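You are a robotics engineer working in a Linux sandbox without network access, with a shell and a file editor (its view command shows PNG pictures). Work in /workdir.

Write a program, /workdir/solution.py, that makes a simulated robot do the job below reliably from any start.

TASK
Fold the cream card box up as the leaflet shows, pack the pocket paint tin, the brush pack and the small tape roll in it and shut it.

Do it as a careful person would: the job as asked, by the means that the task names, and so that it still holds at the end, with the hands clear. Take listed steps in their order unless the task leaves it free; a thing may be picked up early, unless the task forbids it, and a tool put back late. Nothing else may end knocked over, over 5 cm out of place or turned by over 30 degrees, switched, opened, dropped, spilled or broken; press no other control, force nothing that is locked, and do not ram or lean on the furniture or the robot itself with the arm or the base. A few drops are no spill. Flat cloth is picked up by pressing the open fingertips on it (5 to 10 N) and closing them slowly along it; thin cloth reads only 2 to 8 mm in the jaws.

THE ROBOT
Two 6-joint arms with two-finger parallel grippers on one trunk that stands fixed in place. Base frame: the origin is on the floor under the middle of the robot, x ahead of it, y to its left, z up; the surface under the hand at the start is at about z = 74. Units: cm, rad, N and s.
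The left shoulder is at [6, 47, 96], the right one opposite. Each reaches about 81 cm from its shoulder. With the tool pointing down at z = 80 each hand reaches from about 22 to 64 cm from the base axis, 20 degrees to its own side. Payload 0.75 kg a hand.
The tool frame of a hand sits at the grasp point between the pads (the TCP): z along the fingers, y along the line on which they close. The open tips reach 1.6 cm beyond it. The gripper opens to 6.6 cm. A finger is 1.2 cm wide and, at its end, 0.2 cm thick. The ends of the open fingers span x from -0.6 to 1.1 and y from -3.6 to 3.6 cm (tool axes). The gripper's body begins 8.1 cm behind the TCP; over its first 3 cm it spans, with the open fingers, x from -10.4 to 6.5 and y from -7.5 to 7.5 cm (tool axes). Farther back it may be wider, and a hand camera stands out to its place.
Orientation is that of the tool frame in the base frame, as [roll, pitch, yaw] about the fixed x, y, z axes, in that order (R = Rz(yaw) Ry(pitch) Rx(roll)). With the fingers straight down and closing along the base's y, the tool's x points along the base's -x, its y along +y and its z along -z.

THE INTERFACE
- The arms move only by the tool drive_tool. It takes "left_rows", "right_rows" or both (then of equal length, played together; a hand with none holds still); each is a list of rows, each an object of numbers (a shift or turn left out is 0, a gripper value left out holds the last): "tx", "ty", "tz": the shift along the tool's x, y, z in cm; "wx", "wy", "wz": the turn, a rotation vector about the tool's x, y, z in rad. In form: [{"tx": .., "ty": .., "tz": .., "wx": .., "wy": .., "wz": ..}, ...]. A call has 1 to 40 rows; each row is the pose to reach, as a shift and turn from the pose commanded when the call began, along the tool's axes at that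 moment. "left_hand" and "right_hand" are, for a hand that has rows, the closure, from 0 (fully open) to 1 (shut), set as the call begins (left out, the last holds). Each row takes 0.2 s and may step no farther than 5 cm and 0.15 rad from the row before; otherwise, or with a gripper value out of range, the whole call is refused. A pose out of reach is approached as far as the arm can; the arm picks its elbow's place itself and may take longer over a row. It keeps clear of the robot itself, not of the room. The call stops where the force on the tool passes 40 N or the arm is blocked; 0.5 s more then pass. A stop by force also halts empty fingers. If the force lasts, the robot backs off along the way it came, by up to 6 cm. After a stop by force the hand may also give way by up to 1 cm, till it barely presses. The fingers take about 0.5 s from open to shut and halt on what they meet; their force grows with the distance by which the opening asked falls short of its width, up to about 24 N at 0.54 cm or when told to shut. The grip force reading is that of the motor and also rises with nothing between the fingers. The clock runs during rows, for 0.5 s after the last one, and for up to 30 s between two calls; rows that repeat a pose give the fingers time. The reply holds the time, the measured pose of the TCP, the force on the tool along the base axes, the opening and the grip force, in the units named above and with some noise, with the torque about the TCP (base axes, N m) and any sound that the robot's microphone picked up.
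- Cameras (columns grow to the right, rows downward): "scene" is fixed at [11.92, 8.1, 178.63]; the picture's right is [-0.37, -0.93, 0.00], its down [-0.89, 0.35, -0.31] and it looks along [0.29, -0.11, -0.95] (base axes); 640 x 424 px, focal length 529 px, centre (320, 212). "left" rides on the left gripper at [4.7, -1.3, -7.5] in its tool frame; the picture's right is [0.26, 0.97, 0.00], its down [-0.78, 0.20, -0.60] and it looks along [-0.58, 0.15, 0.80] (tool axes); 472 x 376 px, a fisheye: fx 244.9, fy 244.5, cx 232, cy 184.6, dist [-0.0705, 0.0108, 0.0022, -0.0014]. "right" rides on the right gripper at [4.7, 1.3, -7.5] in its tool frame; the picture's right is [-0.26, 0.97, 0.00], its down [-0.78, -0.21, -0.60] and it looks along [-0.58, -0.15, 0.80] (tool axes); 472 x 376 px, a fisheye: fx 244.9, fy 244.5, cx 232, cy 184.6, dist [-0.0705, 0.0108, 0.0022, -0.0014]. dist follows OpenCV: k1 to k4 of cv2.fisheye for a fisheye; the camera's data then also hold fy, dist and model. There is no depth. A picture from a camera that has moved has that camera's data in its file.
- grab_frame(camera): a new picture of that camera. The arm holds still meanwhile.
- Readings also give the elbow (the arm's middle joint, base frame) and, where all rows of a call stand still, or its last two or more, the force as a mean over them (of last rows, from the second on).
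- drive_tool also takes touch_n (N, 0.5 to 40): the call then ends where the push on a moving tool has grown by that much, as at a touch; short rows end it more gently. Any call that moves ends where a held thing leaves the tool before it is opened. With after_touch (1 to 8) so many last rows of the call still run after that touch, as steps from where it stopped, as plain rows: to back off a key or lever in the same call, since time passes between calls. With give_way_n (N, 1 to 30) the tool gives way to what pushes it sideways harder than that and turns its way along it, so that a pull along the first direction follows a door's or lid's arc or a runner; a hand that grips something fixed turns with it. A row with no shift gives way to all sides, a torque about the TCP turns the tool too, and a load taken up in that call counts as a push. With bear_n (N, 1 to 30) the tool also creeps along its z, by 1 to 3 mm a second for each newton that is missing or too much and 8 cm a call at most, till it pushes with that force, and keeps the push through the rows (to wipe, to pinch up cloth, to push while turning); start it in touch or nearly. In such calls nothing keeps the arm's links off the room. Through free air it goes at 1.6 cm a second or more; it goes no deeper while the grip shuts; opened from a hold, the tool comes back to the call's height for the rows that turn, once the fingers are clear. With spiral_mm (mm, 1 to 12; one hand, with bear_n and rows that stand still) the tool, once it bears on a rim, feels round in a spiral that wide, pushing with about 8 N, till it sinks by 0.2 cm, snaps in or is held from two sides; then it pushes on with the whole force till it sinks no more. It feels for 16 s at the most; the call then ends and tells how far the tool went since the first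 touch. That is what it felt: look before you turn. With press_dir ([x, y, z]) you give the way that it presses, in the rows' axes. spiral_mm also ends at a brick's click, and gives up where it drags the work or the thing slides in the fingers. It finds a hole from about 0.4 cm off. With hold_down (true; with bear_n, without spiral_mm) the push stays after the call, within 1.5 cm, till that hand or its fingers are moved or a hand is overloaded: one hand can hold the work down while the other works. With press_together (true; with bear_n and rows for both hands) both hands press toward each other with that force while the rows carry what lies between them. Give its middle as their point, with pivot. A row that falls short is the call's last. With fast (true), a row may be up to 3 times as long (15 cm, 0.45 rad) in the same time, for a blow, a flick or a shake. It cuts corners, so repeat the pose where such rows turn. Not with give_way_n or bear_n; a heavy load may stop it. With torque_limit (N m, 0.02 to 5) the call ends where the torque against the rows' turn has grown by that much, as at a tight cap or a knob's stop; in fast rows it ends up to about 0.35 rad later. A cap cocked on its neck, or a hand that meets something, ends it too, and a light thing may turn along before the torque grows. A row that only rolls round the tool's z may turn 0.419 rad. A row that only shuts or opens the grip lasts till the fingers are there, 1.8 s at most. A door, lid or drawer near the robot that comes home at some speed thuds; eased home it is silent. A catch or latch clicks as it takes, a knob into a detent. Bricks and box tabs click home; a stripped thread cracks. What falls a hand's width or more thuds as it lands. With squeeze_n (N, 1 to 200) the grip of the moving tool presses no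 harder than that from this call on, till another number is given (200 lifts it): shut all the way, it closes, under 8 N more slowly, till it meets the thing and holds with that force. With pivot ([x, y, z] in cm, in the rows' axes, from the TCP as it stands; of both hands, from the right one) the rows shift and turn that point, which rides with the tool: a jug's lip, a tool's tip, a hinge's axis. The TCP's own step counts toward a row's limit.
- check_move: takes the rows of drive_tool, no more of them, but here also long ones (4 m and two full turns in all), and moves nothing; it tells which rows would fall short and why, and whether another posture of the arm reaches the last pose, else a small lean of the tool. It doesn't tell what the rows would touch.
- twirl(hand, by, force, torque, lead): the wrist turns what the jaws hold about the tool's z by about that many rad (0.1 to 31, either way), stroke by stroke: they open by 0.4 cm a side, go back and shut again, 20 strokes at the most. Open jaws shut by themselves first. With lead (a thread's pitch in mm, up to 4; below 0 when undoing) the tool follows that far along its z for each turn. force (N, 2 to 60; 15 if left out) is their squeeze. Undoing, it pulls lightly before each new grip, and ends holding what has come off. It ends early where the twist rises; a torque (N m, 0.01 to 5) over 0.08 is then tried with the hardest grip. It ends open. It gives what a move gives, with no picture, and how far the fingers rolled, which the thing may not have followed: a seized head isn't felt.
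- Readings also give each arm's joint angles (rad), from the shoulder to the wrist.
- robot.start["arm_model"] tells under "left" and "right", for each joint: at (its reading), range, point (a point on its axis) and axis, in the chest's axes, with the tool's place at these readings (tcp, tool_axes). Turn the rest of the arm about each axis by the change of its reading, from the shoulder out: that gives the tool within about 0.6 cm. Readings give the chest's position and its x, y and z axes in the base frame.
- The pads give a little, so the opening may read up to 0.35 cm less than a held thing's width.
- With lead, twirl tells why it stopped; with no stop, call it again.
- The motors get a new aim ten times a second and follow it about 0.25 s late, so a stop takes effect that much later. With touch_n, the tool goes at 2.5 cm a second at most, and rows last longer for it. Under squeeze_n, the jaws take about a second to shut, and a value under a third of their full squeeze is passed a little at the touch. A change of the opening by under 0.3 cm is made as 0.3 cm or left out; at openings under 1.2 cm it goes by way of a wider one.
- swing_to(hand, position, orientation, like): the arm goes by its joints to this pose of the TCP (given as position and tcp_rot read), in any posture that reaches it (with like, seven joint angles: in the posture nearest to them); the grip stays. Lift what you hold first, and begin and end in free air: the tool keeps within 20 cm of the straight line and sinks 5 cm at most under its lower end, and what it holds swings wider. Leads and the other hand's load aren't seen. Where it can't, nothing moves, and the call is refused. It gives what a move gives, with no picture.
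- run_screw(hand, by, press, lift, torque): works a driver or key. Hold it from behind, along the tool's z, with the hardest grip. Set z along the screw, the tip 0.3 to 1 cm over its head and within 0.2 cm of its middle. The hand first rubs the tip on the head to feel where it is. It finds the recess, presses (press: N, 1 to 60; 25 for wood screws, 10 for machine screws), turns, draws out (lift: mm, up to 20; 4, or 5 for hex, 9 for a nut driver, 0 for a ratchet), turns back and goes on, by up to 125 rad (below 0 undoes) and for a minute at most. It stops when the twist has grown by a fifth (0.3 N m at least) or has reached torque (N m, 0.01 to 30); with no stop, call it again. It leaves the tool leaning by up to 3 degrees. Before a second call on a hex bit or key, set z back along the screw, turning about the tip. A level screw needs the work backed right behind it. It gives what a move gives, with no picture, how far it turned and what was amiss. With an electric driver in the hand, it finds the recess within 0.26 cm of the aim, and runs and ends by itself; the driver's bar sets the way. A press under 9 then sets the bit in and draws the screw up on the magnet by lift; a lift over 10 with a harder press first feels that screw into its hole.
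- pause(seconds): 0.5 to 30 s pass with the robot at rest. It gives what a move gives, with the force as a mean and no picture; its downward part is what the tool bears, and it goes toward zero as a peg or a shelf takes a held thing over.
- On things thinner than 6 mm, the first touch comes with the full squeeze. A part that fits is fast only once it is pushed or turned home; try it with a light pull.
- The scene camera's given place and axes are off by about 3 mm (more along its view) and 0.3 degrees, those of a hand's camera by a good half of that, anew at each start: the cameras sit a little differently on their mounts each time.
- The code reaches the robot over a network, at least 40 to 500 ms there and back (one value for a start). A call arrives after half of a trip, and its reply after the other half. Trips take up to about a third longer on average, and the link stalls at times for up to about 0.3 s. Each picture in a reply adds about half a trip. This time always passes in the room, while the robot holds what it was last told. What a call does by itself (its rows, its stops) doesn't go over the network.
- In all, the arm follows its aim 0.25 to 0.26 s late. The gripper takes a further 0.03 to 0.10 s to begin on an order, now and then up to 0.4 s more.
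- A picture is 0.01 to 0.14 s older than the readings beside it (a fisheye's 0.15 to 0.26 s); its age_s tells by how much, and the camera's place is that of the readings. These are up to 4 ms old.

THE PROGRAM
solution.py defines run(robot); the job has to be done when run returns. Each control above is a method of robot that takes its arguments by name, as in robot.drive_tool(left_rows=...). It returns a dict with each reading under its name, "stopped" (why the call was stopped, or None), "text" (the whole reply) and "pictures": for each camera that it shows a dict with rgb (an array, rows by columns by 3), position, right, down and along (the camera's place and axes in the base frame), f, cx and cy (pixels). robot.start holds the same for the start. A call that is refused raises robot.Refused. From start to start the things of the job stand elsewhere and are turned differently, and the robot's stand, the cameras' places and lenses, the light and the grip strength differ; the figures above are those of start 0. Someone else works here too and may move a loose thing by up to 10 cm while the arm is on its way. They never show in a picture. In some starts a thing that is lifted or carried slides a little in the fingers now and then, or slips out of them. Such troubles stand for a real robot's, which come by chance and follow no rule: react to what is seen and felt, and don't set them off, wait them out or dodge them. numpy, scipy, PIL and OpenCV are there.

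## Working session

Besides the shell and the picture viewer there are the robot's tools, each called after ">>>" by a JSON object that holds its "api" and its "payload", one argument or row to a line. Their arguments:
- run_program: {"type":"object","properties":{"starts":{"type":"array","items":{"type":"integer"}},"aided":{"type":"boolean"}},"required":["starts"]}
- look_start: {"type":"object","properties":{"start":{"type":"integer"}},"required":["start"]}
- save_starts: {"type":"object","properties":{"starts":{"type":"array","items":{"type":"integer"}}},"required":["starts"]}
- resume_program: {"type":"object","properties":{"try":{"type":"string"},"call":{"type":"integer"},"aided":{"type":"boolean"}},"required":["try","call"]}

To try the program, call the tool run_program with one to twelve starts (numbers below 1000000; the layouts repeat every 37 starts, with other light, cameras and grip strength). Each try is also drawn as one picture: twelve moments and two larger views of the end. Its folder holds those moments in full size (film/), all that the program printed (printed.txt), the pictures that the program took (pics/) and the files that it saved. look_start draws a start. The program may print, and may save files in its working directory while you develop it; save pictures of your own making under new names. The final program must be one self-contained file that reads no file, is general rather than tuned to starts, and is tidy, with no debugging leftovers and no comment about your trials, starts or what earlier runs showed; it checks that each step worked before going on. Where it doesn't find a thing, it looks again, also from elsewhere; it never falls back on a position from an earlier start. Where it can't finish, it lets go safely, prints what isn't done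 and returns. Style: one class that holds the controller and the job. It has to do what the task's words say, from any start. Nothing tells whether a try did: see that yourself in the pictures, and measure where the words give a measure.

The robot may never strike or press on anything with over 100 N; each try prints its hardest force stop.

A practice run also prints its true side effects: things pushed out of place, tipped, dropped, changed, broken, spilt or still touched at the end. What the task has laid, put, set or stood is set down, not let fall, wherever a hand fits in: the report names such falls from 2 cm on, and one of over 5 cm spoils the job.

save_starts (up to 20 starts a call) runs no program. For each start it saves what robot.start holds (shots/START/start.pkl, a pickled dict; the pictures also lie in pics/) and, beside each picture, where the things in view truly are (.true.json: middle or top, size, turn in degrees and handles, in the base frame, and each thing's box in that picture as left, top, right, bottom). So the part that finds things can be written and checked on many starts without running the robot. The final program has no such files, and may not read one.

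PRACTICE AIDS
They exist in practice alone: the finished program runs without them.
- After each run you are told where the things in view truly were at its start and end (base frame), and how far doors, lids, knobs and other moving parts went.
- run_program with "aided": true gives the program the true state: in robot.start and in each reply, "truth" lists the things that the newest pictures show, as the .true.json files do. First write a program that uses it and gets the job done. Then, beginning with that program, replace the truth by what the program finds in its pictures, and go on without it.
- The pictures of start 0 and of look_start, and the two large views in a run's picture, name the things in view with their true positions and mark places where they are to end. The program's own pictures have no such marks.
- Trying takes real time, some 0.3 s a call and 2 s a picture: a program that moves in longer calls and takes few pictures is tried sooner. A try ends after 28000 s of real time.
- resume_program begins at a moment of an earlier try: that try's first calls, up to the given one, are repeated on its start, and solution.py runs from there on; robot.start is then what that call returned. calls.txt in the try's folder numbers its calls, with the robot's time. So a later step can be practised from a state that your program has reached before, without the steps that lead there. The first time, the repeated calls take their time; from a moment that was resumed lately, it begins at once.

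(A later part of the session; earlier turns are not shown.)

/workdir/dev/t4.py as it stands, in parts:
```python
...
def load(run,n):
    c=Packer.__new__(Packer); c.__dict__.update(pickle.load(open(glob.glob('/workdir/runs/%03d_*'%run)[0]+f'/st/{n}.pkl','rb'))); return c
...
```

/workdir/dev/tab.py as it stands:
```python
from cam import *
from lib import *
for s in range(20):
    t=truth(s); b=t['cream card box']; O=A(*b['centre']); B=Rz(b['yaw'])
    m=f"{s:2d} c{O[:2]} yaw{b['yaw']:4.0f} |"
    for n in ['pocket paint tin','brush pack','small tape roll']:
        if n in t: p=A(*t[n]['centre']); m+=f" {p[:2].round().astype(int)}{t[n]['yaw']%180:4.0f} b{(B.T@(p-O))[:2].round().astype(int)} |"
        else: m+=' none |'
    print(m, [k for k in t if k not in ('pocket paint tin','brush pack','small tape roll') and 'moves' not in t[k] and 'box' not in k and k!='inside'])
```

```bash
cd /workdir; ls; ls dev; cat dev/job.py
```

```text
dev
pics
runs
shots
solution.py
start0
__pycache__
a.png
cam.py
ctl.py
dv.py
fake.py
ident.py
ident2.py
ident3.py
job.py
kin.py
lg
lib.py
m0.png
m1.png
m2.png
mont.py
show.py
t1.py
t2.py
t3.py
t4.py
t5.py
tab.py
import itertools
import numpy as np, cv2
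from scipy.spatial.transform import Rotation

HANDS = ('left', 'right')
def vec(*a): return np.array(a, float)
U, V, W = np.eye(3)
def unit(a): return a / (np.linalg.norm(a) + 1e-12)
def turn(axis, deg):
    x, y, z = axis; k = np.array([[0, -z, y], [z, 0, -x], [-y, x, 0]]); t = np.radians(deg)
    return np.eye(3) + np.sin(t) * k + (1 - np.cos(t)) * k @ k
def log_rot(R): return Rotation.from_matrix(R).as_rotvec()
def exp_rot(w): return Rotation.from_rotvec(w).as_matrix()
def upright(y): return np.column_stack([np.cross(y, -W), y, -W])
def lean(toward, deg): return turn(np.cross(W, toward), deg)
def heading(deg): return turn(W, deg) @ U
def sind(a): return np.sin(np.radians(a))
def cosd(a): return np.cos(np.radians(a))

TIP = vec(.25, 0, 1.6)
PLAY = vec(3, 17.5, 9, 4, 5.5, 5) * 1e-3
STIFFNESS = vec(150, 200, 218, 45, 48, 20)
# balls (x, y, z, radius) in tool axes
FINGER = np.array([[.3, .3, .8, .55], [.3, .7, -.6, .9], [.4, 1.2, -2.4, 1.4], [.5, 1.7, -4.8, 2.0], [.5, 2.1, -7.6, 2.3]])
BODY = np.array([[x, y, -10.5, 2.3] for x in (-1.2, 1.2) for y in (-5.4, -1.8, 1.8, 5.4)] + [[5, 1, -8, 1.7], [5, -1, -8, 1.7], [-4.5, 0, -12.5, 2.4],
                [-8, 0, -11.3, 3.1], [0, 0, -15, 3.6], [0, 0, -20, 4.]])

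def mirrored(half): return half + [(-u, v) for u, v in half[::-1]]
def make_panels():
    """name: (parent, point on the hinge, outward direction, outline), all in the flat blank"""
    p = {'base': (None, None, None, mirrored([(8.65, -8.15), (8.65, 8.15)])),
         'front': ('base', (0, -8.15), -V, mirrored([(8.75, -13.06), (8.75, -8.15)])),
         'rim': ('front', (0, -13.06), -V, mirrored([(8.4, -13.76), (8.4, -13.06)])),
         'inner': ('rim', (0, -13.76), -V, mirrored([(3, -18.4), (3.2, -18.7), (6.2, -18.7), (6.4, -18.4), (8.15, -18.4), (8.3, -13.76)])),
         'back': ('base', (0, 8.15), V, mirrored([(8.75, 8.15), (8.75, 13.06)])),
         'lid': ('back', (0, 13.06), V, mirrored([(8.2, 13.06), (8.2, 28.4)])),
         'flap': ('lid', (0, 28.4), V, mirrored([(7.8, 28.4), (7.8, 31.3), (6.6, 32.5)]))}
    for name, s in (('near', -1), ('far', 1)):
        def side(points): return [(s * u, v) for u, v in points][::s]
        p[name] = ('base', (s * 8.65, 0), s * U, side([(8.65, -7.82), (13.6, -7.82), (13.6, 7.82), (8.65, 7.82)]))
        p[name + ' front ear'] = (name, (s * 11, -7.82), -V, side([(8.9, -13.8), (12.4, -13.8), (13.45, -11.8), (13.45, -7.82), (8.9, -7.82)]))
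        p[name + ' back ear'] = (name, (s * 11, 7.82), V, side([(8.9, 7.82), (13.45, 7.82), (13.45, 11.5), (12.4, 13.5), (8.9, 13.5)]))
        p[name + ' wing'] = ('lid', (s * 8.2, 21), s * U, side([(8.2, 13.7), (10, 14.8), (11.5, 16.8), (12.3, 18.3), (12.3, 26.2), (8.2, 27.6)]))
    return p
PANELS = make_panels()

class Failed(Exception): pass

class Packer:
    def __init__(self, robot):
        self.robot = robot
        self.last = dict(robot.start)
        self.arm = {}
        for h in HANDS:
            m = robot.start['arm_model'][h]
            used = [i for i, r in enumerate(m['range']) if r[1] > r[0]]
            axes = np.array(m['axis'])[used]
            chest = np.array(robot.start['chest position'])
            self.arm[h] = dict(used=used, at=np.array(m['at'])[used], range=np.array(m['range'])[used],
                               point=np.array(m['point'])[used] + chest, axis=axes / np.linalg.norm(axes, axis=1)[:, None],
                               tcp=np.array(m['tcp']) + chest, R=Rotation.from_matrix(np.array(m['tool_axes']).T).as_matrix())
        self.aim = {h: (self.tcp(h)[0], upright(V)) for h in HANDS}
        self.goal = {h: self.tip(h) for h in HANDS}
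        self.way = {h: np.zeros(6) for h in HANDS}
        self.push = {h: np.zeros(3) for h in HANDS}
        self.angle = {n: 0. for n in PANELS}
        self.table = 74.
        self.blocks = []

    # ---- arm model
    def fk(self, h, q):
        a = self.arm[h]; R = np.eye(3); t = np.zeros(3); points = []; axes = []
        for point, axis, dq in zip(a['point'], a['axis'], q - a['at']):
            points.append(R @ point + t); axes.append(R @ axis)
            step = turn(axis, np.degrees(dq)); t = t + R @ (point - step @ point); R = R @ step
        p = R @ a['tcp'] + t
        return p, R @ a['R'], np.vstack([np.cross(axes, p - np.array(points)).T, np.array(axes).T])

    def posture(self, h, p, R):
        """Joint angles for a TCP pose in closed form, and the reach that is left (cm)."""
        a = self.arm[h]; shoulder, elbow, wrist = a['point'][[1, 2, 4]]
        upper, fore = np.linalg.norm(elbow - shoulder), np.linalg.norm(wrist - elbow)
        def angles(w, R):
            d = w - shoulder; r = min(np.linalg.norm(d), upper + fore - .3)
            waist = np.arctan2(d[1], d[0]); out = heading(np.degrees(waist)); across = np.cross(W, out)
            rise = np.arctan2(d[2], np.hypot(d[0], d[1])) + np.arccos(np.clip((upper**2 + r * r - fore**2) / (2 * upper * r), -1, 1))
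            bend = np.arccos(np.clip((r * r - upper**2 - fore**2) / (2 * upper * fore), -1, 1))
            f = out * np.cos(rise - bend) + W * np.sin(rise - bend); pitch = unit(np.cross(f, R[:, 2]))
            return (vec(waist, -rise, bend, np.arctan2(np.cross(across, pitch) @ f, across @ pitch), np.arccos(np.clip(f @ R[:, 2], -1, 1)),
                        np.arctan2(np.cross(pitch, R[:, 1]) @ R[:, 2], pitch @ R[:, 1])), np.array([W, across, across, f, pitch, R[:, 2]]))
        w = p + R @ a['R'].T @ (wrist - a['tcp'])
        home, axes = angles(wrist, a['R'])
        return a['at'] + (angles(w, R)[0] - home) * np.sign((axes * a['axis']).sum(1)), upper + fore - np.linalg.norm(w - shoulder)

    def ik(self, h, p, R):
        q, spare = self.posture(h, p, R)
        for _ in range(2 if spare > .5 else 0):
            p1, R1, J = self.fk(h, q)
            q = q + np.linalg.solve(J.T @ J + 1e-4 * np.eye(6), J.T @ np.r_[p - p1, log_rot(R @ R1.T)])
        return q

    def tcp(self, h):
        return np.array(self.last[h + '_position']), Rotation.from_euler('xyz', self.last[h + '_tcp_rot']).as_matrix()

    def tip(self, h):
        p, R = self.tcp(h)
        return p + R @ TIP, R

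    def gap(self, h): return self.last[h + '_finger_gap']

    # ---- motion
    def call(self, name, **args):
        reply = getattr(self.robot, name)(**args)
        self.last.update(reply)
        return reply

    @staticmethod
    def between(a, b, n):
        w = log_rot(a[1].T @ b[1])
        return [(a[0] + (b[0] - a[0]) * i / n, a[1] @ exp_rot(w * i / n)) for i in range(1, n + 1)]

    @staticmethod
    def steps(a, b, shift, angle):
        return int(max(np.linalg.norm(b[0] - a[0]) / shift, np.linalg.norm(log_rot(a[1].T @ b[1])) / angle) - 1e-6) + 1

    def move(self, h, poses, step=3., swing=.12, push=None, rows=1, grip=None, free=True, **options):
        """Lead the fingertips through poses, allowing for the joints' play and for the push wanted at the end."""
        path = [self.goal[h]]
        for pose in poses:
            if pose is not poses[-1] and self.steps(path[-1], pose, .05, .003) == 1: continue
            path += self.between(path[-1], pose, max(rows, self.steps(path[-1], pose, step, swing)))
        qs = [self.ik(h, *self.tcp(h))] + [self.ik(h, p - R @ TIP, R) for p, R in path[1:]]
        force = np.zeros(3) if push is None else push
        way, mark, aims = self.way[h].copy(), qs[0].copy(), [self.aim[h]]
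        for i, q in enumerate(qs):
            ahead = qs[min(i + 1, len(qs) - 1)]
            moved = np.abs(ahead - mark) > vec(1, 1, 1.5, 3, 3, 5) * 1e-3
            way[moved] = np.sign(ahead - mark)[moved]; mark[moved] = ahead[moved]
            f = self.push[h] + (force - self.push[h]) * i / (len(qs) - 1)
            aim = self.fk(h, q + way * PLAY + self.fk(h, q)[2][:3].T @ f / 100 / STIFFNESS)[:2]
            aims += self.between(aims[-1], aim, self.steps(aims[-1], aim, 4.8, .145))
        self.way[h], self.push[h], self.goal[h] = way, force, path[-1]
        if grip is not None: options[h + '_hand'] = float(np.clip(1 - grip / 6.6, 0, 1))
        for i in range(1, len(aims), 40):
            p0, R0 = self.aim[h]
            table = [dict(zip(('tx', 'ty', 'tz', 'wx', 'wy', 'wz'), map(float, np.r_[R0.T @ (p - p0), log_rot(R0.T @ R)]))) for p, R in aims[i:i + 40]]
            self.aim[h] = aims[i:i + 40][-1]
            if self.call('drive_tool', **{h + '_rows': table}, **options)['stopped']:
                self.aim[h], self.goal[h], self.way[h], self.push[h] = self.tcp(h), self.tip(h), np.zeros(6), np.zeros(3)
                return False
        return True

    def go(self, h, p, R=None, **options):
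        return self.move(h, [(p, self.goal[h][1] if R is None else R)], **options)

    def shift(self, h, d, **options): return self.go(h, self.goal[h][0] + d, **options)

    def grip(self, h, gap, rows=4, **options):
        push = self.push[h] if self.push[h].any() else None
        return self.shift(h, 0, grip=gap, rows=rows, push=push, free=False, **options)

    def travel(self, h, p, R, height=9., **options):
        """Back out along the fingers to a height over the table, swing across clear of the other hand, and go in along the fingers."""
        p0, R0 = self.goal[h]
        routes = []
        for extra, aside, early in itertools.product((0, 6, 12), (0, 9, 18), (1, .4, 2.5)):
            a, b = (self.reachable(h, x + r[:, 2] * max(self.table + height + extra - x[2], 0) / min(r[2, 2], -.6), r) for x, r in ((p0, R0), (p, R)))
            routes.append((extra + aside * .8 + 2 * (early != 1), lambda a=a, b=b, aside=aside, early=early: self.route(h, a, R0, b, R, aside, early), None))
        other = self.hand_balls(HANDS[h == 'left'])
        score, poses, _ = self.ranked(h, routes, max(self.gap(h), options.get('grip', 0)), enough=1., avoid=other, panels=self.standing())[0]
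        if score > 12: self.note('travel', h, round(score))
        return self.move(h, poses + [(p, R)], step=4., swing=.14, **options)

    def route(self, h, a, Ra, b, Rb, aside, early):
        qa, qb = self.ik(h, a - Ra @ TIP, Ra), self.ik(h, b - Rb @ TIP, Rb)
        n = int(max((np.linalg.norm(b - a) + 2 * aside) / 4, np.abs(qb - qa).max() / .2)) + 1
        poses = [(a, Ra)]
        for t in np.arange(1, n) / n:
            R = self.fk(h, qa + (qb - qa) * t**early)[1]
            poses.append((self.reachable(h, a + (b - a) * t + self.toward(h, b) * aside * np.sin(np.pi * t), R), R))
        return poses + [(b, Rb)]

    def park(self, h, **options):
        """Out of the other hand's way, on the hand's own side."""
        s = 1 if h == 'left' else -1
        p = vec(32, np.clip(self.O[1] + s * 27, -40, 42), self.table + 16)
        if np.linalg.norm(p - self.goal[h][0]) < 3: return
        self.travel(h, p, lean(s * V, 10) @ upright(heading(90 - s * 45)), **options)

    def reachable(self, h, p, R):
        short = 2.3 - self.posture(h, p - R @ TIP, R)[1]
        return p + max(short, 0) * unit((self.arm[h]['point'][1] - p + 21 * R[:, 2]) * vec(1, 1, 0))

    # ---- room
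    def balls(self, p, R, gap):
        b = np.vstack([FINGER + [0, gap / 2, 0, 0], (FINGER + [0, gap / 2, 0, 0]) * [1, -1, 1, 1], BODY])
        return np.column_stack([p + (b[:, :3] - TIP) @ R.T, b[:, 3]])

    def hand_balls(self, h): return self.balls(*self.goal[h], self.gap(h))

    def margin(self, h, poses, gap, avoid=None, panels=()):
        """The least room (cm) that the poses leave: to the end of reach, joint stops, furniture, panels and the balls avoid."""
        least = 9.
        low, high = self.arm[h]['range'].T
        for p, R, *_ in poses:
            q, spare = self.posture(h, p - R @ TIP, R)
            least = min(least, spare - 1.2, 10 * (min((q - low).min(), (high - q).min(), q[4] - .25) - .05))
        if least < -3: return least
        b = np.stack([self.balls(*(*pose, gap)[:3]) for pose in poses])
        least = min(least, (b[:, 10:, 2] - b[:, 10:, 3]).min() - self.table, (b[:, [4, 9], 2] - 2.3).min() - self.table + 1)
        b = b.reshape(-1, 4)
        for centre, axes, half in self.blocks + [self.panel_block(n) for n in panels]:
            d = np.abs((b[:, :3] - centre) @ axes) - half
            least = min(least, (np.linalg.norm(np.maximum(d, 0), axis=1) + np.minimum(d.max(1), 0) - b[:, 3]).min() + (.5 if half[2] < .2 else 0))
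        if avoid is not None:
            least = min(least, (np.linalg.norm(b[:, None, :3] - avoid[:, :3], axis=2) - b[:, None, 3] - avoid[:, 3]).min())
        return least

    def ranked(self, h, options, gap, keep=1, enough=1.5, **room):
        """options are (cost, poses, tag); gives the best as (cost with a penalty for lack of room, poses, tag)."""
        best = []
        for cost, poses, tag in sorted(options, key=lambda o: o[0]):
            if len(best) == keep and cost > best[-1][0]: break
            if callable(poses): poses = poses()
            m = self.margin(h, poses, gap, **room)
            best = sorted(best + [(cost + 15 * max(0, enough - m) + 60 * max(0, -m), poses, tag)], key=lambda o: o[0])[:keep]
        return best

    def toward(self, h, p): return unit((self.arm[h]['point'][1] - p) * vec(1, 1, 0))

    def attitudes(self, h, p, leans=(0, 12, 24, 34, 44)):
        """(cost, R) of the ways a shut hand may stand over a point."""
        home = self.toward(h, p)
        for deg in leans:
            for side in (0, 30, -30, 60, -60, 90, -90) if deg else (0,):
                for roll in (0, 45, -45, 90, -90, 135, -135):
                    yield deg * .6 + abs(side) * .06 + abs(roll) * .05, lean(turn(W, side) @ home, deg) @ upright(turn(W, roll - 90) @ home)

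    def standing(self, *but): return [n for n in PANELS if n not in but and self.panel_block(n)[0][2] > self.table + .6]

    def team(self, work, gap, spots, panels=None):
        """work: {hand: options}; spots(tag): (cost, u, v) where the other hand may hold the card down. Gives both hands' parts."""
        best = None
        panels = self.standing() if panels is None else panels
        options = sorted([(*o, h) for h in work for o in self.ranked(h, work[h], gap, keep=6)], key=lambda o: o[0])
        for cost, poses, tag, h in options:
            if best and cost + 10 > best[0]: break
            other = HANDS[h == 'left']
            holds = [(c + extra, [(self.at(u, v, .3), R)], (u, v)) for extra, u, v in spots(tag) for c, R in self.attitudes(other, self.at(u, v))]
            c, hold, spot = self.ranked(other, holds, 0, avoid=np.vstack([self.balls(*(*pose, gap)[:3]) for pose in poses]), panels=panels)[0]
            if not best or cost + c < best[0]: best = cost + c, h, tag, other, hold[0], cost, spot
        self.note('team', best[1], round(best[5]), round(best[0] - best[5]), best[6], 'lean', np.round(self.B.T @ -best[4][1][:, 2], 2))
        return best[1:5]

    def hold(self, h, p, R, force=20):
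        p = p + W * (.5 * abs(R[2, 0]) + .2 * abs(R[2, 1]))
        self.travel(h, p + 2 * W, R, grip=0, squeeze_n=200)
        self.go(h, p + W * .8, step=.6)
        self.go(h, p, step=.3, push=-3 * W)
        self.shift(h, 0, push=-force * W, rows=3)

    def look(self, h): pass

    def let_go(self, h):
        self.shift(h, 1. * W, step=.3)

    def note(self, *a): pass

    # ---- box model
    def at(self, u, v, w=0.): return self.O + self.B @ vec(u, v, w)

    def placed(self, name, angles=None):
        """Rotation and shift that carry a panel from the flat blank to its place in the box frame."""
        parent, hinge, out, _ = PANELS[name]
        if parent is None: return np.eye(3), np.zeros(3)
        angles = angles or self.angle
        R, t = self.placed(parent, angles); own = turn(np.cross(out, W), angles[name]); pivot = vec(*hinge, .15)
        return R @ own, t + R @ (pivot - own @ pivot)

    def panel_block(self, name):
        R, t = self.placed(name); outline = np.array(PANELS[name][3]); lo, hi = outline.min(0), outline.max(0)
        return self.at(*(R @ vec(*(lo + hi) / 2, .15) + t)), self.B @ R, vec(*(hi - lo) / 2, .15)

    # ---- folding
    def hinge(self, name, along):
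        """A point on a flat-lying panel's hinge, and the panel's outward direction, in the base frame."""
        _, (u, v), out, _ = PANELS[name]
        return self.at(*(vec(u, along, .15) if out[0] else vec(along, v, .15))), self.B @ out

    @staticmethod
    def pad(p, R, out, gap, finger=1):
        """The pose that puts the end of the outer (1) or inner (-1) finger at p."""
        return p - R[:, 1] * np.sign(R[:, 1] @ out) * finger * gap / 2, R

    def pad_now(self, h, out, finger=1):
        p, R = self.tip(h)
        return p + R[:, 1] * np.sign(R[:, 1] @ out) * finger * self.gap(h) / 2

    @staticmethod
    def arc(pivot, out, radius, deg, off=0.):
        return pivot + (radius * cosd(deg) + off * sind(deg)) * out + (radius * sind(deg) - off * cosd(deg)) * W

    def pry(self, h, pivot, out, width, R, until=45, squeeze=4, down=6, ff=7, step=.3):
        """Let the jaws press a fingertip against the flat panel's edge, so that it drags the edge up along its arc."""
        edge = pivot + out * width; edge[2] = self.table
        self.travel(h, *self.pad(edge + out * .8 + W * 1.5, R, out, 6.6), grip=6.6, squeeze_n=200)
        self.go(h, *self.pad(edge + out * .7 + W * (.5 * abs(R[2, 0]) + .1), R, out, 6.6), step=.4, push=-down * W)
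        edge[2] = self.pad_now(h, out)[2]
        self.go(h, *self.pad(edge + out * .1, R, out, 6.6), step=.3, push=-down * W - down * out)
        self.shift(h, 0, push=-ff * out - down * W / 2, rows=8, grip=0, squeeze_n=squeeze)
        pivot, gap = self.pad_now(h, out) - out * width, self.gap(h)
        self.goal[h] = self.tip(h)[0], R
        def report():
            d = self.pad_now(h, out) - pivot
            self.note('pry %.0f r %.2f gap %.2f grip %.1f' % (np.degrees(np.arctan2(d[2], d @ out)), np.hypot(d @ out, d[2]), self.gap(h), self.last[h + '_grasp_force']))
        report()
        for a0, a1 in ((0, 22), (22, until)):
            self.move(h, [self.pad(self.arc(pivot, out, width, a), R, out, gap) for a in np.linspace(a0, a1, 4)[1:]], step=step, push=self.arc(0, out, -ff, a1 - 8, -1.5))
            report()
        self.shift(h, 0, push=self.push[h], rows=8, free=False)
        caught = self.gap(h) > 2
        self.go(h, *self.pad(pivot + out * (width + 1.) + W * 2.2, R, out, 6.6), step=.8, grip=6.6, squeeze_n=200)
        return caught

    def pry_options(self, name, width, alongs, sweep, hands=HANDS, aside=4.):
        """The ways to pry a panel up at one place on its edge and then, nearer the hand's own side, lead the pad through sweep."""
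        work = {h: [] for h in hands}
        for h, along, sideways, flip in itertools.product(hands, alongs, (0, 10, 20, 30, 38, -10, -20, -30), (1, -1)):
            pivot, out = self.hinge(name, along)
            side = np.cross(W, out); side *= np.sign(side @ self.toward(h, pivot))
            R = lean(out, 7) @ lean(side, sideways) @ upright(out * flip)
            then = np.clip(along + aside * np.sign(side @ (self.hinge(name, along + 1)[0] - pivot)), min(alongs), max(alongs))
            poses = [(*self.pad(pivot + out * a + W * z, R, out, 6.6), 6.6) for a, z in ((width + .8, 0), (width * .6, width * .7))]
            poses += [(*self.pad(self.hinge(name, then)[0] + out * a + W * z, R, out, 3.3), 3.3) for a, z in [(width + .8, .4)] + sweep]
            work[h].append((abs(sideways - 10) * .7 + abs(along - np.mean(alongs)) * .5, poses, (along, then, R, sideways)))
        return work

    def scoop(self, h, pivot, out, width, R):
        """Get behind a panel that has been pried up, and carry its edge along on the pad."""
        self.move(h, [self.pad(pivot + out * (width + 1) + W * z, R, out, 3.3) for z in (4.5, .7)], step=1.5, grip=3.3)
        self.move(h, [self.pad(self.arc(pivot, out, width, a) - out * .2 - W * z, R, out, 3.3) for a, z in ((20, 1.1), (35, 1.4), (50, 1.5), (65, 1.5))], step=.6, push=-2 * out)

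    def start_fold(self, name, width, alongs, sweep, holds, **options):
        h, (along, then, R, *info), other, hold = self.team(self.pry_options(name, width, alongs, sweep, **options), 6.6, lambda tag: holds(tag[0]))
        self.note(name, along, then, info)
        self.park(h); self.hold(other, *hold)
        for k in (dict(), dict(), dict(squeeze=6, ff=10)):
            self.look(h)
            if self.pry(h, *self.hinge(name, along), width, R, **k): break
        self.look(h)
        pivot, out = self.hinge(name, then)
        self.scoop(h, pivot, out, width, R)
        return h, other, pivot, out, R

    def fold(self, name, width, to, alongs, holds):
        """Raise a flat panel and bend it far enough over for it to stay standing."""
        r = width - 1.1
        h, other, pivot, out, R = self.start_fold(name, width, alongs, [(0, r), (r * cosd(to), r * sind(to))], holds)
        def reach(r, a, off=0): return self.pad(self.arc(pivot, out, r, a, off), R, out, 3.3)
        self.move(h, [reach(r, a, .2) for a in np.linspace(85, to, 5)], step=.8, push=-3 * W)
        self.wait(4)
        self.move(h, [reach(r + .2, a, .4) for a in np.linspace(to - 20, 62, 4)], step=1.5)
        self.park(h); self.let_go(other)

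    def raise_front(self):
        sweep = [(0, 1.5), (-4, 5.5), (-8.5, 6)]
        h, other, _, out, R = self.start_fold('inner', 4.64, (-2, 0, 2), sweep, lambda u: [(c, u, v) for c, v in ((0, 2), (2, 0), (2, 4))], hands=('right',), aside=0)
        u = (self.B.T @ (self.goal[h][0] - self.O))[0]
        def point(front, roll, r):
            M, t = self.placed('inner', dict(self.angle, front=front, rim=roll / 2, inner=roll / 2))
            return self.pad(self.at(*(M @ vec(u, -13.76 - r, -.1) + t)), R, out, 3.3)
        for a in ((15, 62, 3.2), (30, 60, 3), (45, 60, 2.8), (60, 60, 2.6), (75, 65, 2.6), (90, 70, 2.6), (90, 90, 2.6), (90, 110, 2.8)):
            self.move(h, [point(*a)], step=.8)
        self.wait(4)
        self.pic('right'); self.pic('left')
        self.move(h, [point(*a) for a in ((88, 70, 3), (60, 55, 3), (40, 50, 3))], step=1.5)
        self.pic('right'); self.pic('left')

    def wait(self, seconds): self.call('pause', seconds=seconds)

    def fold_side(self, name):
        s = PANELS[name][2][0]
        self.fold(name, 4.95, 145, (-5.5, -3, 0, 3, 5.5), lambda v: [(c, -s * u, v) for c, u in ((0, 3), (1, 5), (0, 1), (1, -1))])

    def fold_ear(self, name, to=142):
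        side, (_, v), out, _ = PANELS[name]
        s = PANELS[side][2][0]
        def ring(a, r=3.6): return self.at(*(vec(s * 8.85, v, 4.5) + r * (cosd(a) * out - sind(a) * s * U)))
        angles = np.linspace(-45, to - 17, 8)
        work = {h: [(c, [(ring(a) + 1.5 * R[:, 2], R) for a in angles[[0, 3, 7]]], R) for c, R in self.attitudes(h, ring(0), (0, 12, 24))] for h in HANDS}
        spots = [(0, u, w) for u in (-4, 0, 4) for w in (-3, 3)] + [(15, 0, -10.5), (15, 0, 10.5), (25, -4 * s, -16), (25, 0, 16)]
        h, R, other, hold = self.team(work, 0, lambda tag: spots)
        self.park(h); self.hold(other, *hold, force=15); self.look(h)
        self.travel(h, ring(angles[0]) + 1.5 * R[:, 2], R, grip=0)
        self.move(h, [(ring(a) + 1.5 * R[:, 2], R) for a in angles[1:]], step=1)
        self.wait(4)
        self.move(h, [(ring(a) + 1.5 * R[:, 2], R) for a in np.linspace(to - 40, 45, 3)], step=1.5)
        self.park(h); self.let_go(other)
```

```bash
cd /workdir; cat dev/dv.py; cat solution.py; cat dev/fake.py; cat dev/lg; cat dev/show.py; cat dev/cam.py
```

```text
"""development wrapper: truth, log, resume"""
import os,pickle,json,glob
from job import *
import job
np.set_printoptions(precision=2,suppress=True,linewidth=220)
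NAMES={'left side':'near','right side':'far','front wall':'front','wall top':'rim','inner wall':'inner','back wall':'back','lid':'lid','lid flap':'flap',
 'left front ear':'near front ear','left back ear':'near back ear','right front ear':'far front ear','right back ear':'far back ear','left lid wing':'near wing','right lid wing':'far wing'}
SH={'near':'N','far':'F','front':'fr','rim':'rim','inner':'in','back':'bk','lid':'lid','flap':'flap','near front ear':'nf','near back ear':'nb','far front ear':'ff','far back ear':'fb','near wing':'nw','far wing':'fw'}
class Dev(Packer):
    def __init__(s,robot,resume=None):
        s.f=open('log.txt','w'); os.makedirs('st',exist_ok=True); s.quiet=False
        if resume:
            d=glob.glob('/workdir/runs/%03d_*'%resume[0])[0]
            s.__dict__.update(pickle.load(open(f'{d}/st/{resume[1]}.pkl','rb'))); s.robot=robot; s.last.update(robot.start)
        else:
            s.n=0; s.true={}; s.shown={}; super().__init__(robot)
        s.tag=''; s.take()
    def note(s,*a): print('   ',*a,file=s.f,flush=True)
    def take(s):
        for t in s.last.get('truth',[]):
            n=t['name'].replace('cream card box ',''); s.true[NAMES.get(n,n)]=t
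    def box(s):
        b=s.true['cream card box']; s.O=vec(*b['centre'][:2],74); s.B=turn(W,b['yaw'])
        for n in PANELS:
            if n in s.true: s.angle[n]=s.true[n]['now']
    def state(s):
        now={SH[n]:round(t['now']) for n,t in s.true.items() if n in SH}
        b=s.true.get('cream card box')
        if b: now['B']=f"{b['centre'][0]},{b['centre'][1]},{b['centre'][2]-74.1:.1f}/{b['yaw']:.0f}/{b['tilt']}"
        out=' '.join(f'{k}={v}' for k,v in now.items() if s.shown.get(k,0)!=v); s.shown=now; return out
    def save(s):
        pickle.dump({k:v for k,v in s.__dict__.items() if k not in('robot','f','last')}|{'last':{k:v for k,v in s.last.items() if k!='pictures'}},open(f'st/{s.n}.pkl','wb'))
    def call(s,name,**a):
        r=super().call(name,**a); s.n+=1; s.take()
        m=f'#{s.n} {s.tag}'; s.tag=''
        for h in HANDS:
            if h+'_rows' in a:
                p,R=s.tip(h); B=getattr(s,'B',np.eye(3)); O=getattr(s,'O',0); f=lambda x:','.join('%.1f'%y for y in x)
                m+=f" {h[0]} {f(B.T@(p-O))} e{f(B.T@(p-s.goal[h][0]))} F{','.join('%.0f'%y for y in B.T@r[h+'_force'])} g{s.gap(h):.1f}"
        if name=='grab_frame':
            c=r['pictures'][a['camera']]; m+=' pic '+a['camera']
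            cv2.imwrite(f"p{s.n:03d}{a['camera'][0]}.png",c['rgb'][:,:,::-1] if a['camera']=='scene' else c['rgb'][::-1,::-1,::-1])
        extra=[l[:130] for l in r['text'].split('\n') if not l.startswith(('t:','stops so','left_','right_','chest','left joints','right joints','taken'))]
        st=s.state()
        if not s.quiet or st or extra: print(m,'|',st,*extra,file=s.f,flush=True)
        s.save(); return r
    def move(s,*a,**k):
        r=super().move(*a,**k); s.save(); return r
    def pic(s,cam): return s.call('grab_frame',camera=cam)['pictures'][cam]
    def wait(s,t): s.tag='wait'; s.call('pause',seconds=t)
    def look(s,h): s.box()
import sys,time; sys.path.insert(0,'/workdir/dev')
from dv import *
def run(robot):
    c=Dev(robot); c.box(); c.quiet=True; rng=np.random.default_rng(1); out=[]
    c.park('left'); c.park('right'); pics=[c.pic('scene')]
    def rec(h,kind):
        q=c.ik(h,*c.tcp(h)); qa=c.ik(h,*c.aim[h]); out.append((h,kind,q,qa,c.way[h].copy(),c.tcp(h),np.array(c.last[h+'_force']),c.gap(h)))
    for h in HANDS:
        k=0
        while k<16:
            p=c.at(rng.uniform(-12,12),rng.uniform(-16,20),rng.uniform(4,12))
            R=lean(heading(rng.uniform(0,360)),rng.uniform(0,35))@upright(turn(W,rng.uniform(-130,130)-90)@c.toward(h,p))
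            if c.margin(h,[(p,R),(p-2*W,R),(p-9*R[:,2],R)],6.6,avoid=c.hand_balls(HANDS[h=='left']))<1 or p[0]-22*R[0,2]>52: continue
            k+=1
            c.travel(h,p,R,grip=[6.6,0,3.3][k%3]); rec(h,'fast')
            c.wait(1); rec(h,'wait')
            c.go(h,p-1.5*W,step=.4); rec(h,'slow')
            pics.append(c.pic(h)|{'hand':h,'i':len(out)-1})
            if k%2: c.go(h,p,step=.4); rec(h,'up')
        c.park(h)
    pickle.dump((out,pics,c.true,robot.start),open('cal.pkl','wb'))
"""kinematic stand-in for the robot, to catch errors and time the planner"""
from dv import *
from mont import load
from cam import truth
import time
class Fake:
    def __init__(s,st):
        s.start=load(st); s.start['truth']=[t|{'name':t['name']} for t in truth(st).values()]
        s.p={h:(np.array(s.start[h+'_position']),Rotation.from_euler('xyz',s.start[h+'_tcp_rot']).as_matrix()) for h in HANDS}; s.t=0
    def drive_tool(s,**a):
        r={'stopped':None,'text':'t:'}
        for h in HANDS:
            if h+'_rows' in a:
                w=a[h+'_rows'][-1]; p,R=s.p[h]; s.p[h]=p,R=p+R@[w['tx'],w['ty'],w['tz']],R@exp_rot([w['wx'],w['wy'],w['wz']]); s.t+=.5+.2*len(a[h+'_rows'])
                r[h+'_position']=p; r[h+'_force']=[0,0,0]; r[h+'_tcp_rot']=Rotation.from_matrix(R).as_euler('xyz')
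                if h+'_hand' in a: r[h+'_finger_gap']=6.6*(1-a[h+'_hand'])
        return r
    def pause(s,seconds): s.t+=seconds; return {'text':'t:','stopped':None}
#!/bin/bash
d=$(ls -d /workdir/runs/[0-9]* | tail -1); date; echo $d; sed 's/np.float64//g' $d/log.txt | grep -v '| B=[^ ]*$' | tail -n ${1:-150} | cut -c1-${2:-150}
import sys,glob,cv2,numpy as np
d=sorted(glob.glob('/workdir/runs/0*'))[-1]
a=sys.argv[1:]
if a and a[0].startswith('@'): d=glob.glob('/workdir/runs/'+a.pop(0)[1:]+'*')[0]
fs=sorted(glob.glob(d+'/p[0-9]*.png'))
if a: fs=[f for f in fs if any(f.split('/')[-1][1:-4].lstrip('0').rstrip('lrs')==x or f[-5]==x for x in a)]
ims=[]
for f in fs[:16]:
    im=cv2.imread(f); im=cv2.resize(im,(int(im.shape[1]*376/im.shape[0]),376)); w=im.shape[1]; im=im[:,(w-472)//2:(w-472)//2+472].copy()
    cv2.putText(im,f.split('/')[-1][1:-4],(3,20),0,.7,(0,255,255),2); ims.append(im)
n=min(len(ims),4 if len(ims)>6 else 3)
while len(ims)%n: ims.append(ims[0]*0)
cv2.imwrite('/workdir/dev/a.png',np.vstack([np.hstack(ims[i:i+n]) for i in range(0,len(ims),n)]))
import numpy as np, cv2, json, pickle
def loadpic(path):
    c=json.load(open(path+'.json'))
    for k in('position','right','down','along','dist'):
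        if k in c: c[k]=np.array(c[k])
    c['rgb']=cv2.imread(path+'.png')[:,:,::-1].copy()
    return c
def camR(c):
    R=np.stack([c['right'],c['down'],c['along']],1); u,_,v=np.linalg.svd(R); return u@v
def project(c,P):
    Q=(np.asarray(P,float)-c['position'])@camR(c)
    if c.get('model')=='fisheye':
        r=np.hypot(Q[...,0],Q[...,1])+1e-9; th=np.arctan2(r,Q[...,2]); k=c['dist']
        td=th*(1+k[0]*th**2+k[1]*th**4+k[2]*th**6+k[3]*th**8)
        return np.stack([c['cx']+c['f']*td*Q[...,0]/r,c['cy']+c['fy']*td*Q[...,1]/r],-1)
    return np.stack([c['cx']+c['f']*Q[...,0]/Q[...,2],c['cy']+c['f']*Q[...,1]/Q[...,2]],-1)
def rays(c,px):
    px=np.asarray(px,float)
    x=(px[...,0]-c['cx'])/c['f']; y=(px[...,1]-c['cy'])/c.get('fy',c['f'])
    if c.get('model')=='fisheye':
        td=np.hypot(x,y)+1e-9; th=td.copy(); k=c['dist']
        for _ in range(12): th=td/(1+k[0]*th**2+k[1]*th**4+k[2]*th**6+k[3]*th**8)
        d=np.stack([np.sin(th)*x/td,np.sin(th)*y/td,np.cos(th)],-1)
    else:
        d=np.stack([x,y,np.ones_like(x)],-1); d/=np.linalg.norm(d,axis=-1,keepdims=True)
    return d@camR(c).T
def onz(c,px,z):
    d=rays(c,px); return c['position']+d*((z-c['position'][2])/d[...,2])[...,None]
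def plane(c,o,a,b,na,nb):
    i,j=np.meshgrid(np.arange(na),np.arange(nb))
    P=np.asarray(o)+i[...,None]*np.asarray(a)+j[...,None]*np.asarray(b)
    px=project(c,P).astype(np.float32)
    return cv2.remap(c['rgb'],px[...,0],px[...,1],cv2.INTER_CUBIC)
def truth(s):
    th={}
    for c in ['scene','left','right']:
        for t in json.load(open(f'/workdir/shots/{s}/pics/000_{c}.true.json'))['things']: th[t['name'].replace('cream card box ','')]=t
    return th
```

View /workdir/start0/pics/000_scene.png

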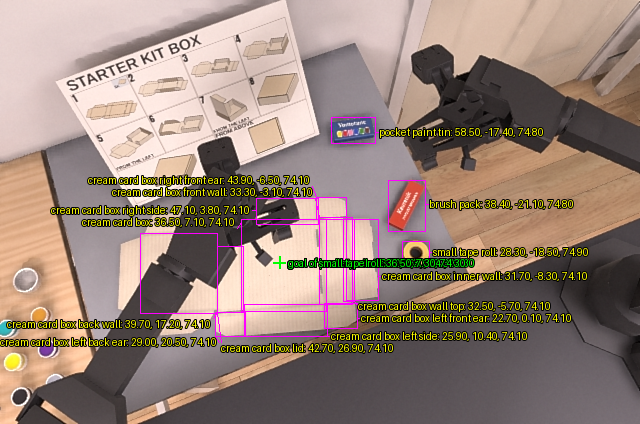

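```bash
cd /workdir; ls runs; ls runs/018* | head -30; ls pics | head; python3 -c "
import json
d=json.load(open('shots/0/pics/000_scene.true.json'))
for t in d['things']: print(t)
"; python3 dev/tab.py 2>/dev/null | head -30
```

```text
002_start1
003_start10
004_start13
005_start13
006_start13
007_start13
008_start13
009_start13
010_start13
011_start13
012_start13
013_start13
014_start13
015_start13
016_start13
017_start13
018_start13
019_start11
019_start13
calls.txt
film
film.png
log.txt
p003s.png
p087s.png
p111r.png
p112l.png
p114r.png
p115l.png
pics
printed.txt
solution.py
st
{'name': 'cream card box', 'centre': [36.5, 7.1, 74.1], 'size': [17.3, 16.3, 0.3], 'yaw': -17.0, 'tilt': 0, 'foot_top_z': [74.0, 74.3], 'box': [241, 219, 326, 311]}
{'name': 'pocket paint tin', 'centre': [58.5, -17.4, 74.8], 'size': [9.0, 4.6, 1.7], 'yaw': -103.0, 'tilt': 0, 'foot_top_z': [74.0, 75.7], 'box': [331, 117, 375, 143]}
{'name': 'cream card box inside', 'top': [36.5, 7.3, 74.3], 'size': [14.6, 12.6], 'yaw': -17.0}
{'name': 'brush pack', 'centre': [38.4, -21.1, 74.8], 'size': [10.5, 3.4, 1.6], 'yaw': -50.0, 'tilt': 0, 'foot_top_z': [74.0, 75.6], 'box': [388, 180, 425, 231]}
{'name': 'small tape roll', 'centre': [28.3, -18.5, 74.9], 'size': [5.1, 5.1, 1.8], 'yaw': 4.0, 'tilt': 0, 'foot_top_z': [74.0, 75.8], 'box': [402, 241, 429, 267]}
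{'name': 'cream card box left side', 'centre': [25.9, 10.4, 74.1], 'moves': 'turns', 'axis': [0.3, 0.95, 0.0], 'pivot': [28.2, 9.7, 74.1], 'now': 0.0, 'shut_open': [90.0, 0.0], 'box': [244, 304, 327, 336]}
{'name': 'cream card box back wall', 'centre': [39.7, 17.2, 74.1], 'moves': 'turns', 'axis': [0.95, -0.3, 0.0], 'pivot': [38.9, 14.9, 74.1], 'now': -0.0, 'shut_open': [90.0, 0.0], 'box': [217, 246, 243, 312]}
{'name': 'cream card box left back ear', 'centre': [29.0, 20.5, 74.1], 'handles': [[30.6, 22.2, 74.1]], 'moves': 'turns', 'axis': [0.95, -0.3, 0.0], 'pivot': [28.2, 17.9, 74.1], 'now': 0.0, 'shut_open': [90.0, 0.0], 'box': [215, 312, 245, 336]}
{'name': 'cream card box front wall', 'centre': [33.3, -3.1, 74.1], 'moves': 'turns', 'axis': [-0.95, 0.3, 0.0], 'pivot': [34.1, -0.7, 74.1], 'now': -0.0, 'shut_open': [90.0, 0.0], 'box': [319, 217, 352, 304]}
{'name': 'cream card box right side', 'centre': [47.1, 3.8, 74.1], 'moves': 'turns', 'axis': [-0.3, -0.95, 0.0], 'pivot': [44.8, 4.5, 74.1], 'now': 0.0, 'shut_open': [90.0, 0.0], 'box': [256, 198, 318, 224]}
{'name': 'cream card box left front ear', 'centre': [22.7, 0.1, 74.1], 'handles': [[23.0, -2.3, 74.1]], 'moves': 'turns', 'axis': [-0.95, 0.3, 0.0], 'pivot': [23.5, 3.0, 74.1], 'now': -0.0, 'shut_open': [90.0, 0.0], 'box': [324, 303, 357, 328]}
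{'name': 'cream card box inner wall', 'centre': [31.7, -8.3, 74.1], 'handles': [[31.2, -9.9, 74.1]], 'moves': 'turns', 'axis': [-0.95, 0.3, 0.0], 'pivot': [32.4, -6.0, 74.1], 'now': 0.0, 'shut_open': [90.0, 0.0], 'box': [346, 219, 378, 300]}
{'name': 'cream card box right back ear', 'centre': [50.2, 13.9, 74.1], 'handles': [[50.5, 16.0, 74.1]], 'moves': 'turns', 'axis': [0.95, -0.3, 0.0], 'pivot': [49.5, 11.2, 74.1], 'now': 0.0, 'shut_open': [90.0, 0.0]}
{'name': 'cream card box wall top', 'centre': [32.5, -5.7, 74.1], 'moves': 'turns', 'axis': [-0.95, 0.3, 0.0], 'pivot': [32.6, -5.4, 74.1], 'now': -0.0, 'shut_open': [90.0, 0.0], 'box': [343, 219, 354, 301]}
{'name': 'cream card box lid', 'centre': [42.7, 26.9, 74.1], 'moves': 'turns', 'axis': [0.95, -0.3, 0.0], 'pivot': [40.4, 19.6, 74.1], 'now': 0.0, 'shut_open': [90.0, 0.0], 'box': [140, 233, 217, 313]}
{'name': 'cream card box right front ear', 'centre': [43.9, -6.5, 74.1], 'handles': [[42.8, -8.5, 74.1]], 'moves': 'turns', 'axis': [-0.95, 0.3, 0.0], 'pivot': [44.8, -3.7, 74.1], 'now': -0.0, 'shut_open': [90.0, 0.0], 'box': [316, 197, 346, 219]}
 0 c[36.5  7.1] yaw -17 | [ 58 -17]  77 b[ 28 -17] | [ 38 -21] 130 b[ 10 -26] | [ 28 -18]   4 b[  0 -27] | []
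 1 c[36.8 12.5] yaw   7 | [ 35 -21]  71 b[ -6 -33] | [ 48 -20]  43 b[  8 -34] | [ 50 -10] 159 b[ 10 -24] | []
 2 c[38.2 12.1] yaw  18 | [ 53 -14]  55 b[  6 -30] | [ 40 -17]  59 b[ -7 -28] | [ 28 -18] 139 b[-19 -25] | []
 3 c[38.8 17.7] yaw  36 | [ 64 -14] 178 b[  2 -41] | [34 -6] 169 b[-18 -16] | [ 34 -15]  36 b[-23 -24] | []
 4 c[44.3  5.4] yaw  -7 | [ 63 -18] 123 b[ 22 -21] | [ 42 -20] 140 b[  1 -25] | [ 27 -16] 123 b[-14 -23] | []
 5 c[45.4 14.1] yaw  25 | [ 53 -10] 112 b[ -3 -25] | [35 -9]  17 b[-19 -17] | [ 31 -17] 177 b[-26 -22] | []
 6 c[44.6  6.9] yaw -19 | [ 61 -18]   4 b[ 23 -18] | [ 49 -20] 131 b[ 13 -24] | [ 36 -17]  62 b[  0 -25] | []
 7 c[40.8 24.9] yaw -16 | [53 -8]  91 b[ 21 -28] | [34  1]  22 b[  0 -25] | [38 -9] 159 b[  7 -33] | []
 8 c[38.8  5.5] yaw  32 | [ 49 -17]  48 b[ -3 -24] | [ 26 -20]  92 b[-24 -15] | [ 34 -21] 145 b[-18 -20] | []
 9 c[45.7 14.8] yaw  -4 | [ 56 -13]  56 b[ 12 -27] | [ 47 -13]  86 b[  3 -28] | [ 35 -14] 178 b[ -9 -30] | []
10 c[44.5 18.7] yaw  -6 | [60 -8] 149 b[ 18 -25] | [50 -9]  98 b[  8 -27] | [ 62 -18] 123 b[ 21 -35] | []
11 c[44.7 10.7] yaw   8 | [ 57 -14] 134 b[  8 -26] | [ 40 -15] 128 b[ -8 -25] | [ 31 -21] 178 b[-18 -30] | []
12 c[38.9 -4.8] yaw  17 | [ 41 -30] 145 b[ -6 -24] | [ 54 -30]  89 b[  8 -28] | [ 29 -28]  75 b[-16 -19] | []
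13 c[39.9  2. ] yaw   0 | [ 62 -29]  14 b[ 22 -31] | [ 42 -26]  32 b[  2 -28] | [ 28 -22] 157 b[-12 -24] | []
14 c[37.8 10.7] yaw  -7 | [ 36 -15]  60 b[  2 -26] | [ 50 -14]  90 b[ 15 -23] | [ 57 -19]  65 b[ 23 -27] | []
15 c[43.4 24.2] yaw  -7 | [38 -8]  92 b[ -2 -32] | [57 -3] 112 b[ 16 -25] | [ 31 -18] 144 b[ -7 -43] | []
16 c[35.1  8.8] yaw  13 | [ 52 -22]  89 b[  9 -34] | [ 44 -19]  75 b[  2 -29] | [ 30 -18] 120 b[-10 -25] | []
17 c[39.6 13.9] yaw   3 | [ 58 -20] 169 b[ 16 -35] | [ 45 -19]  64 b[  4 -33] | [ 35 -15]  64 b[ -6 -28] | []
18 c[41.6  3.2] yaw   8 | [ 67 -26]  71 b[ 21 -33] | [ 59 -20] 101 b[ 14 -25] | [ 39 -22]  12 b[ -6 -25] | []
19 c[44.6  8.3] yaw  -7 | [ 57 -24]  21 b[ 16 -31] | [ 42 -25] 158 b[  1 -34] | [ 47 -16]   6 b[  6 -24] | []
```

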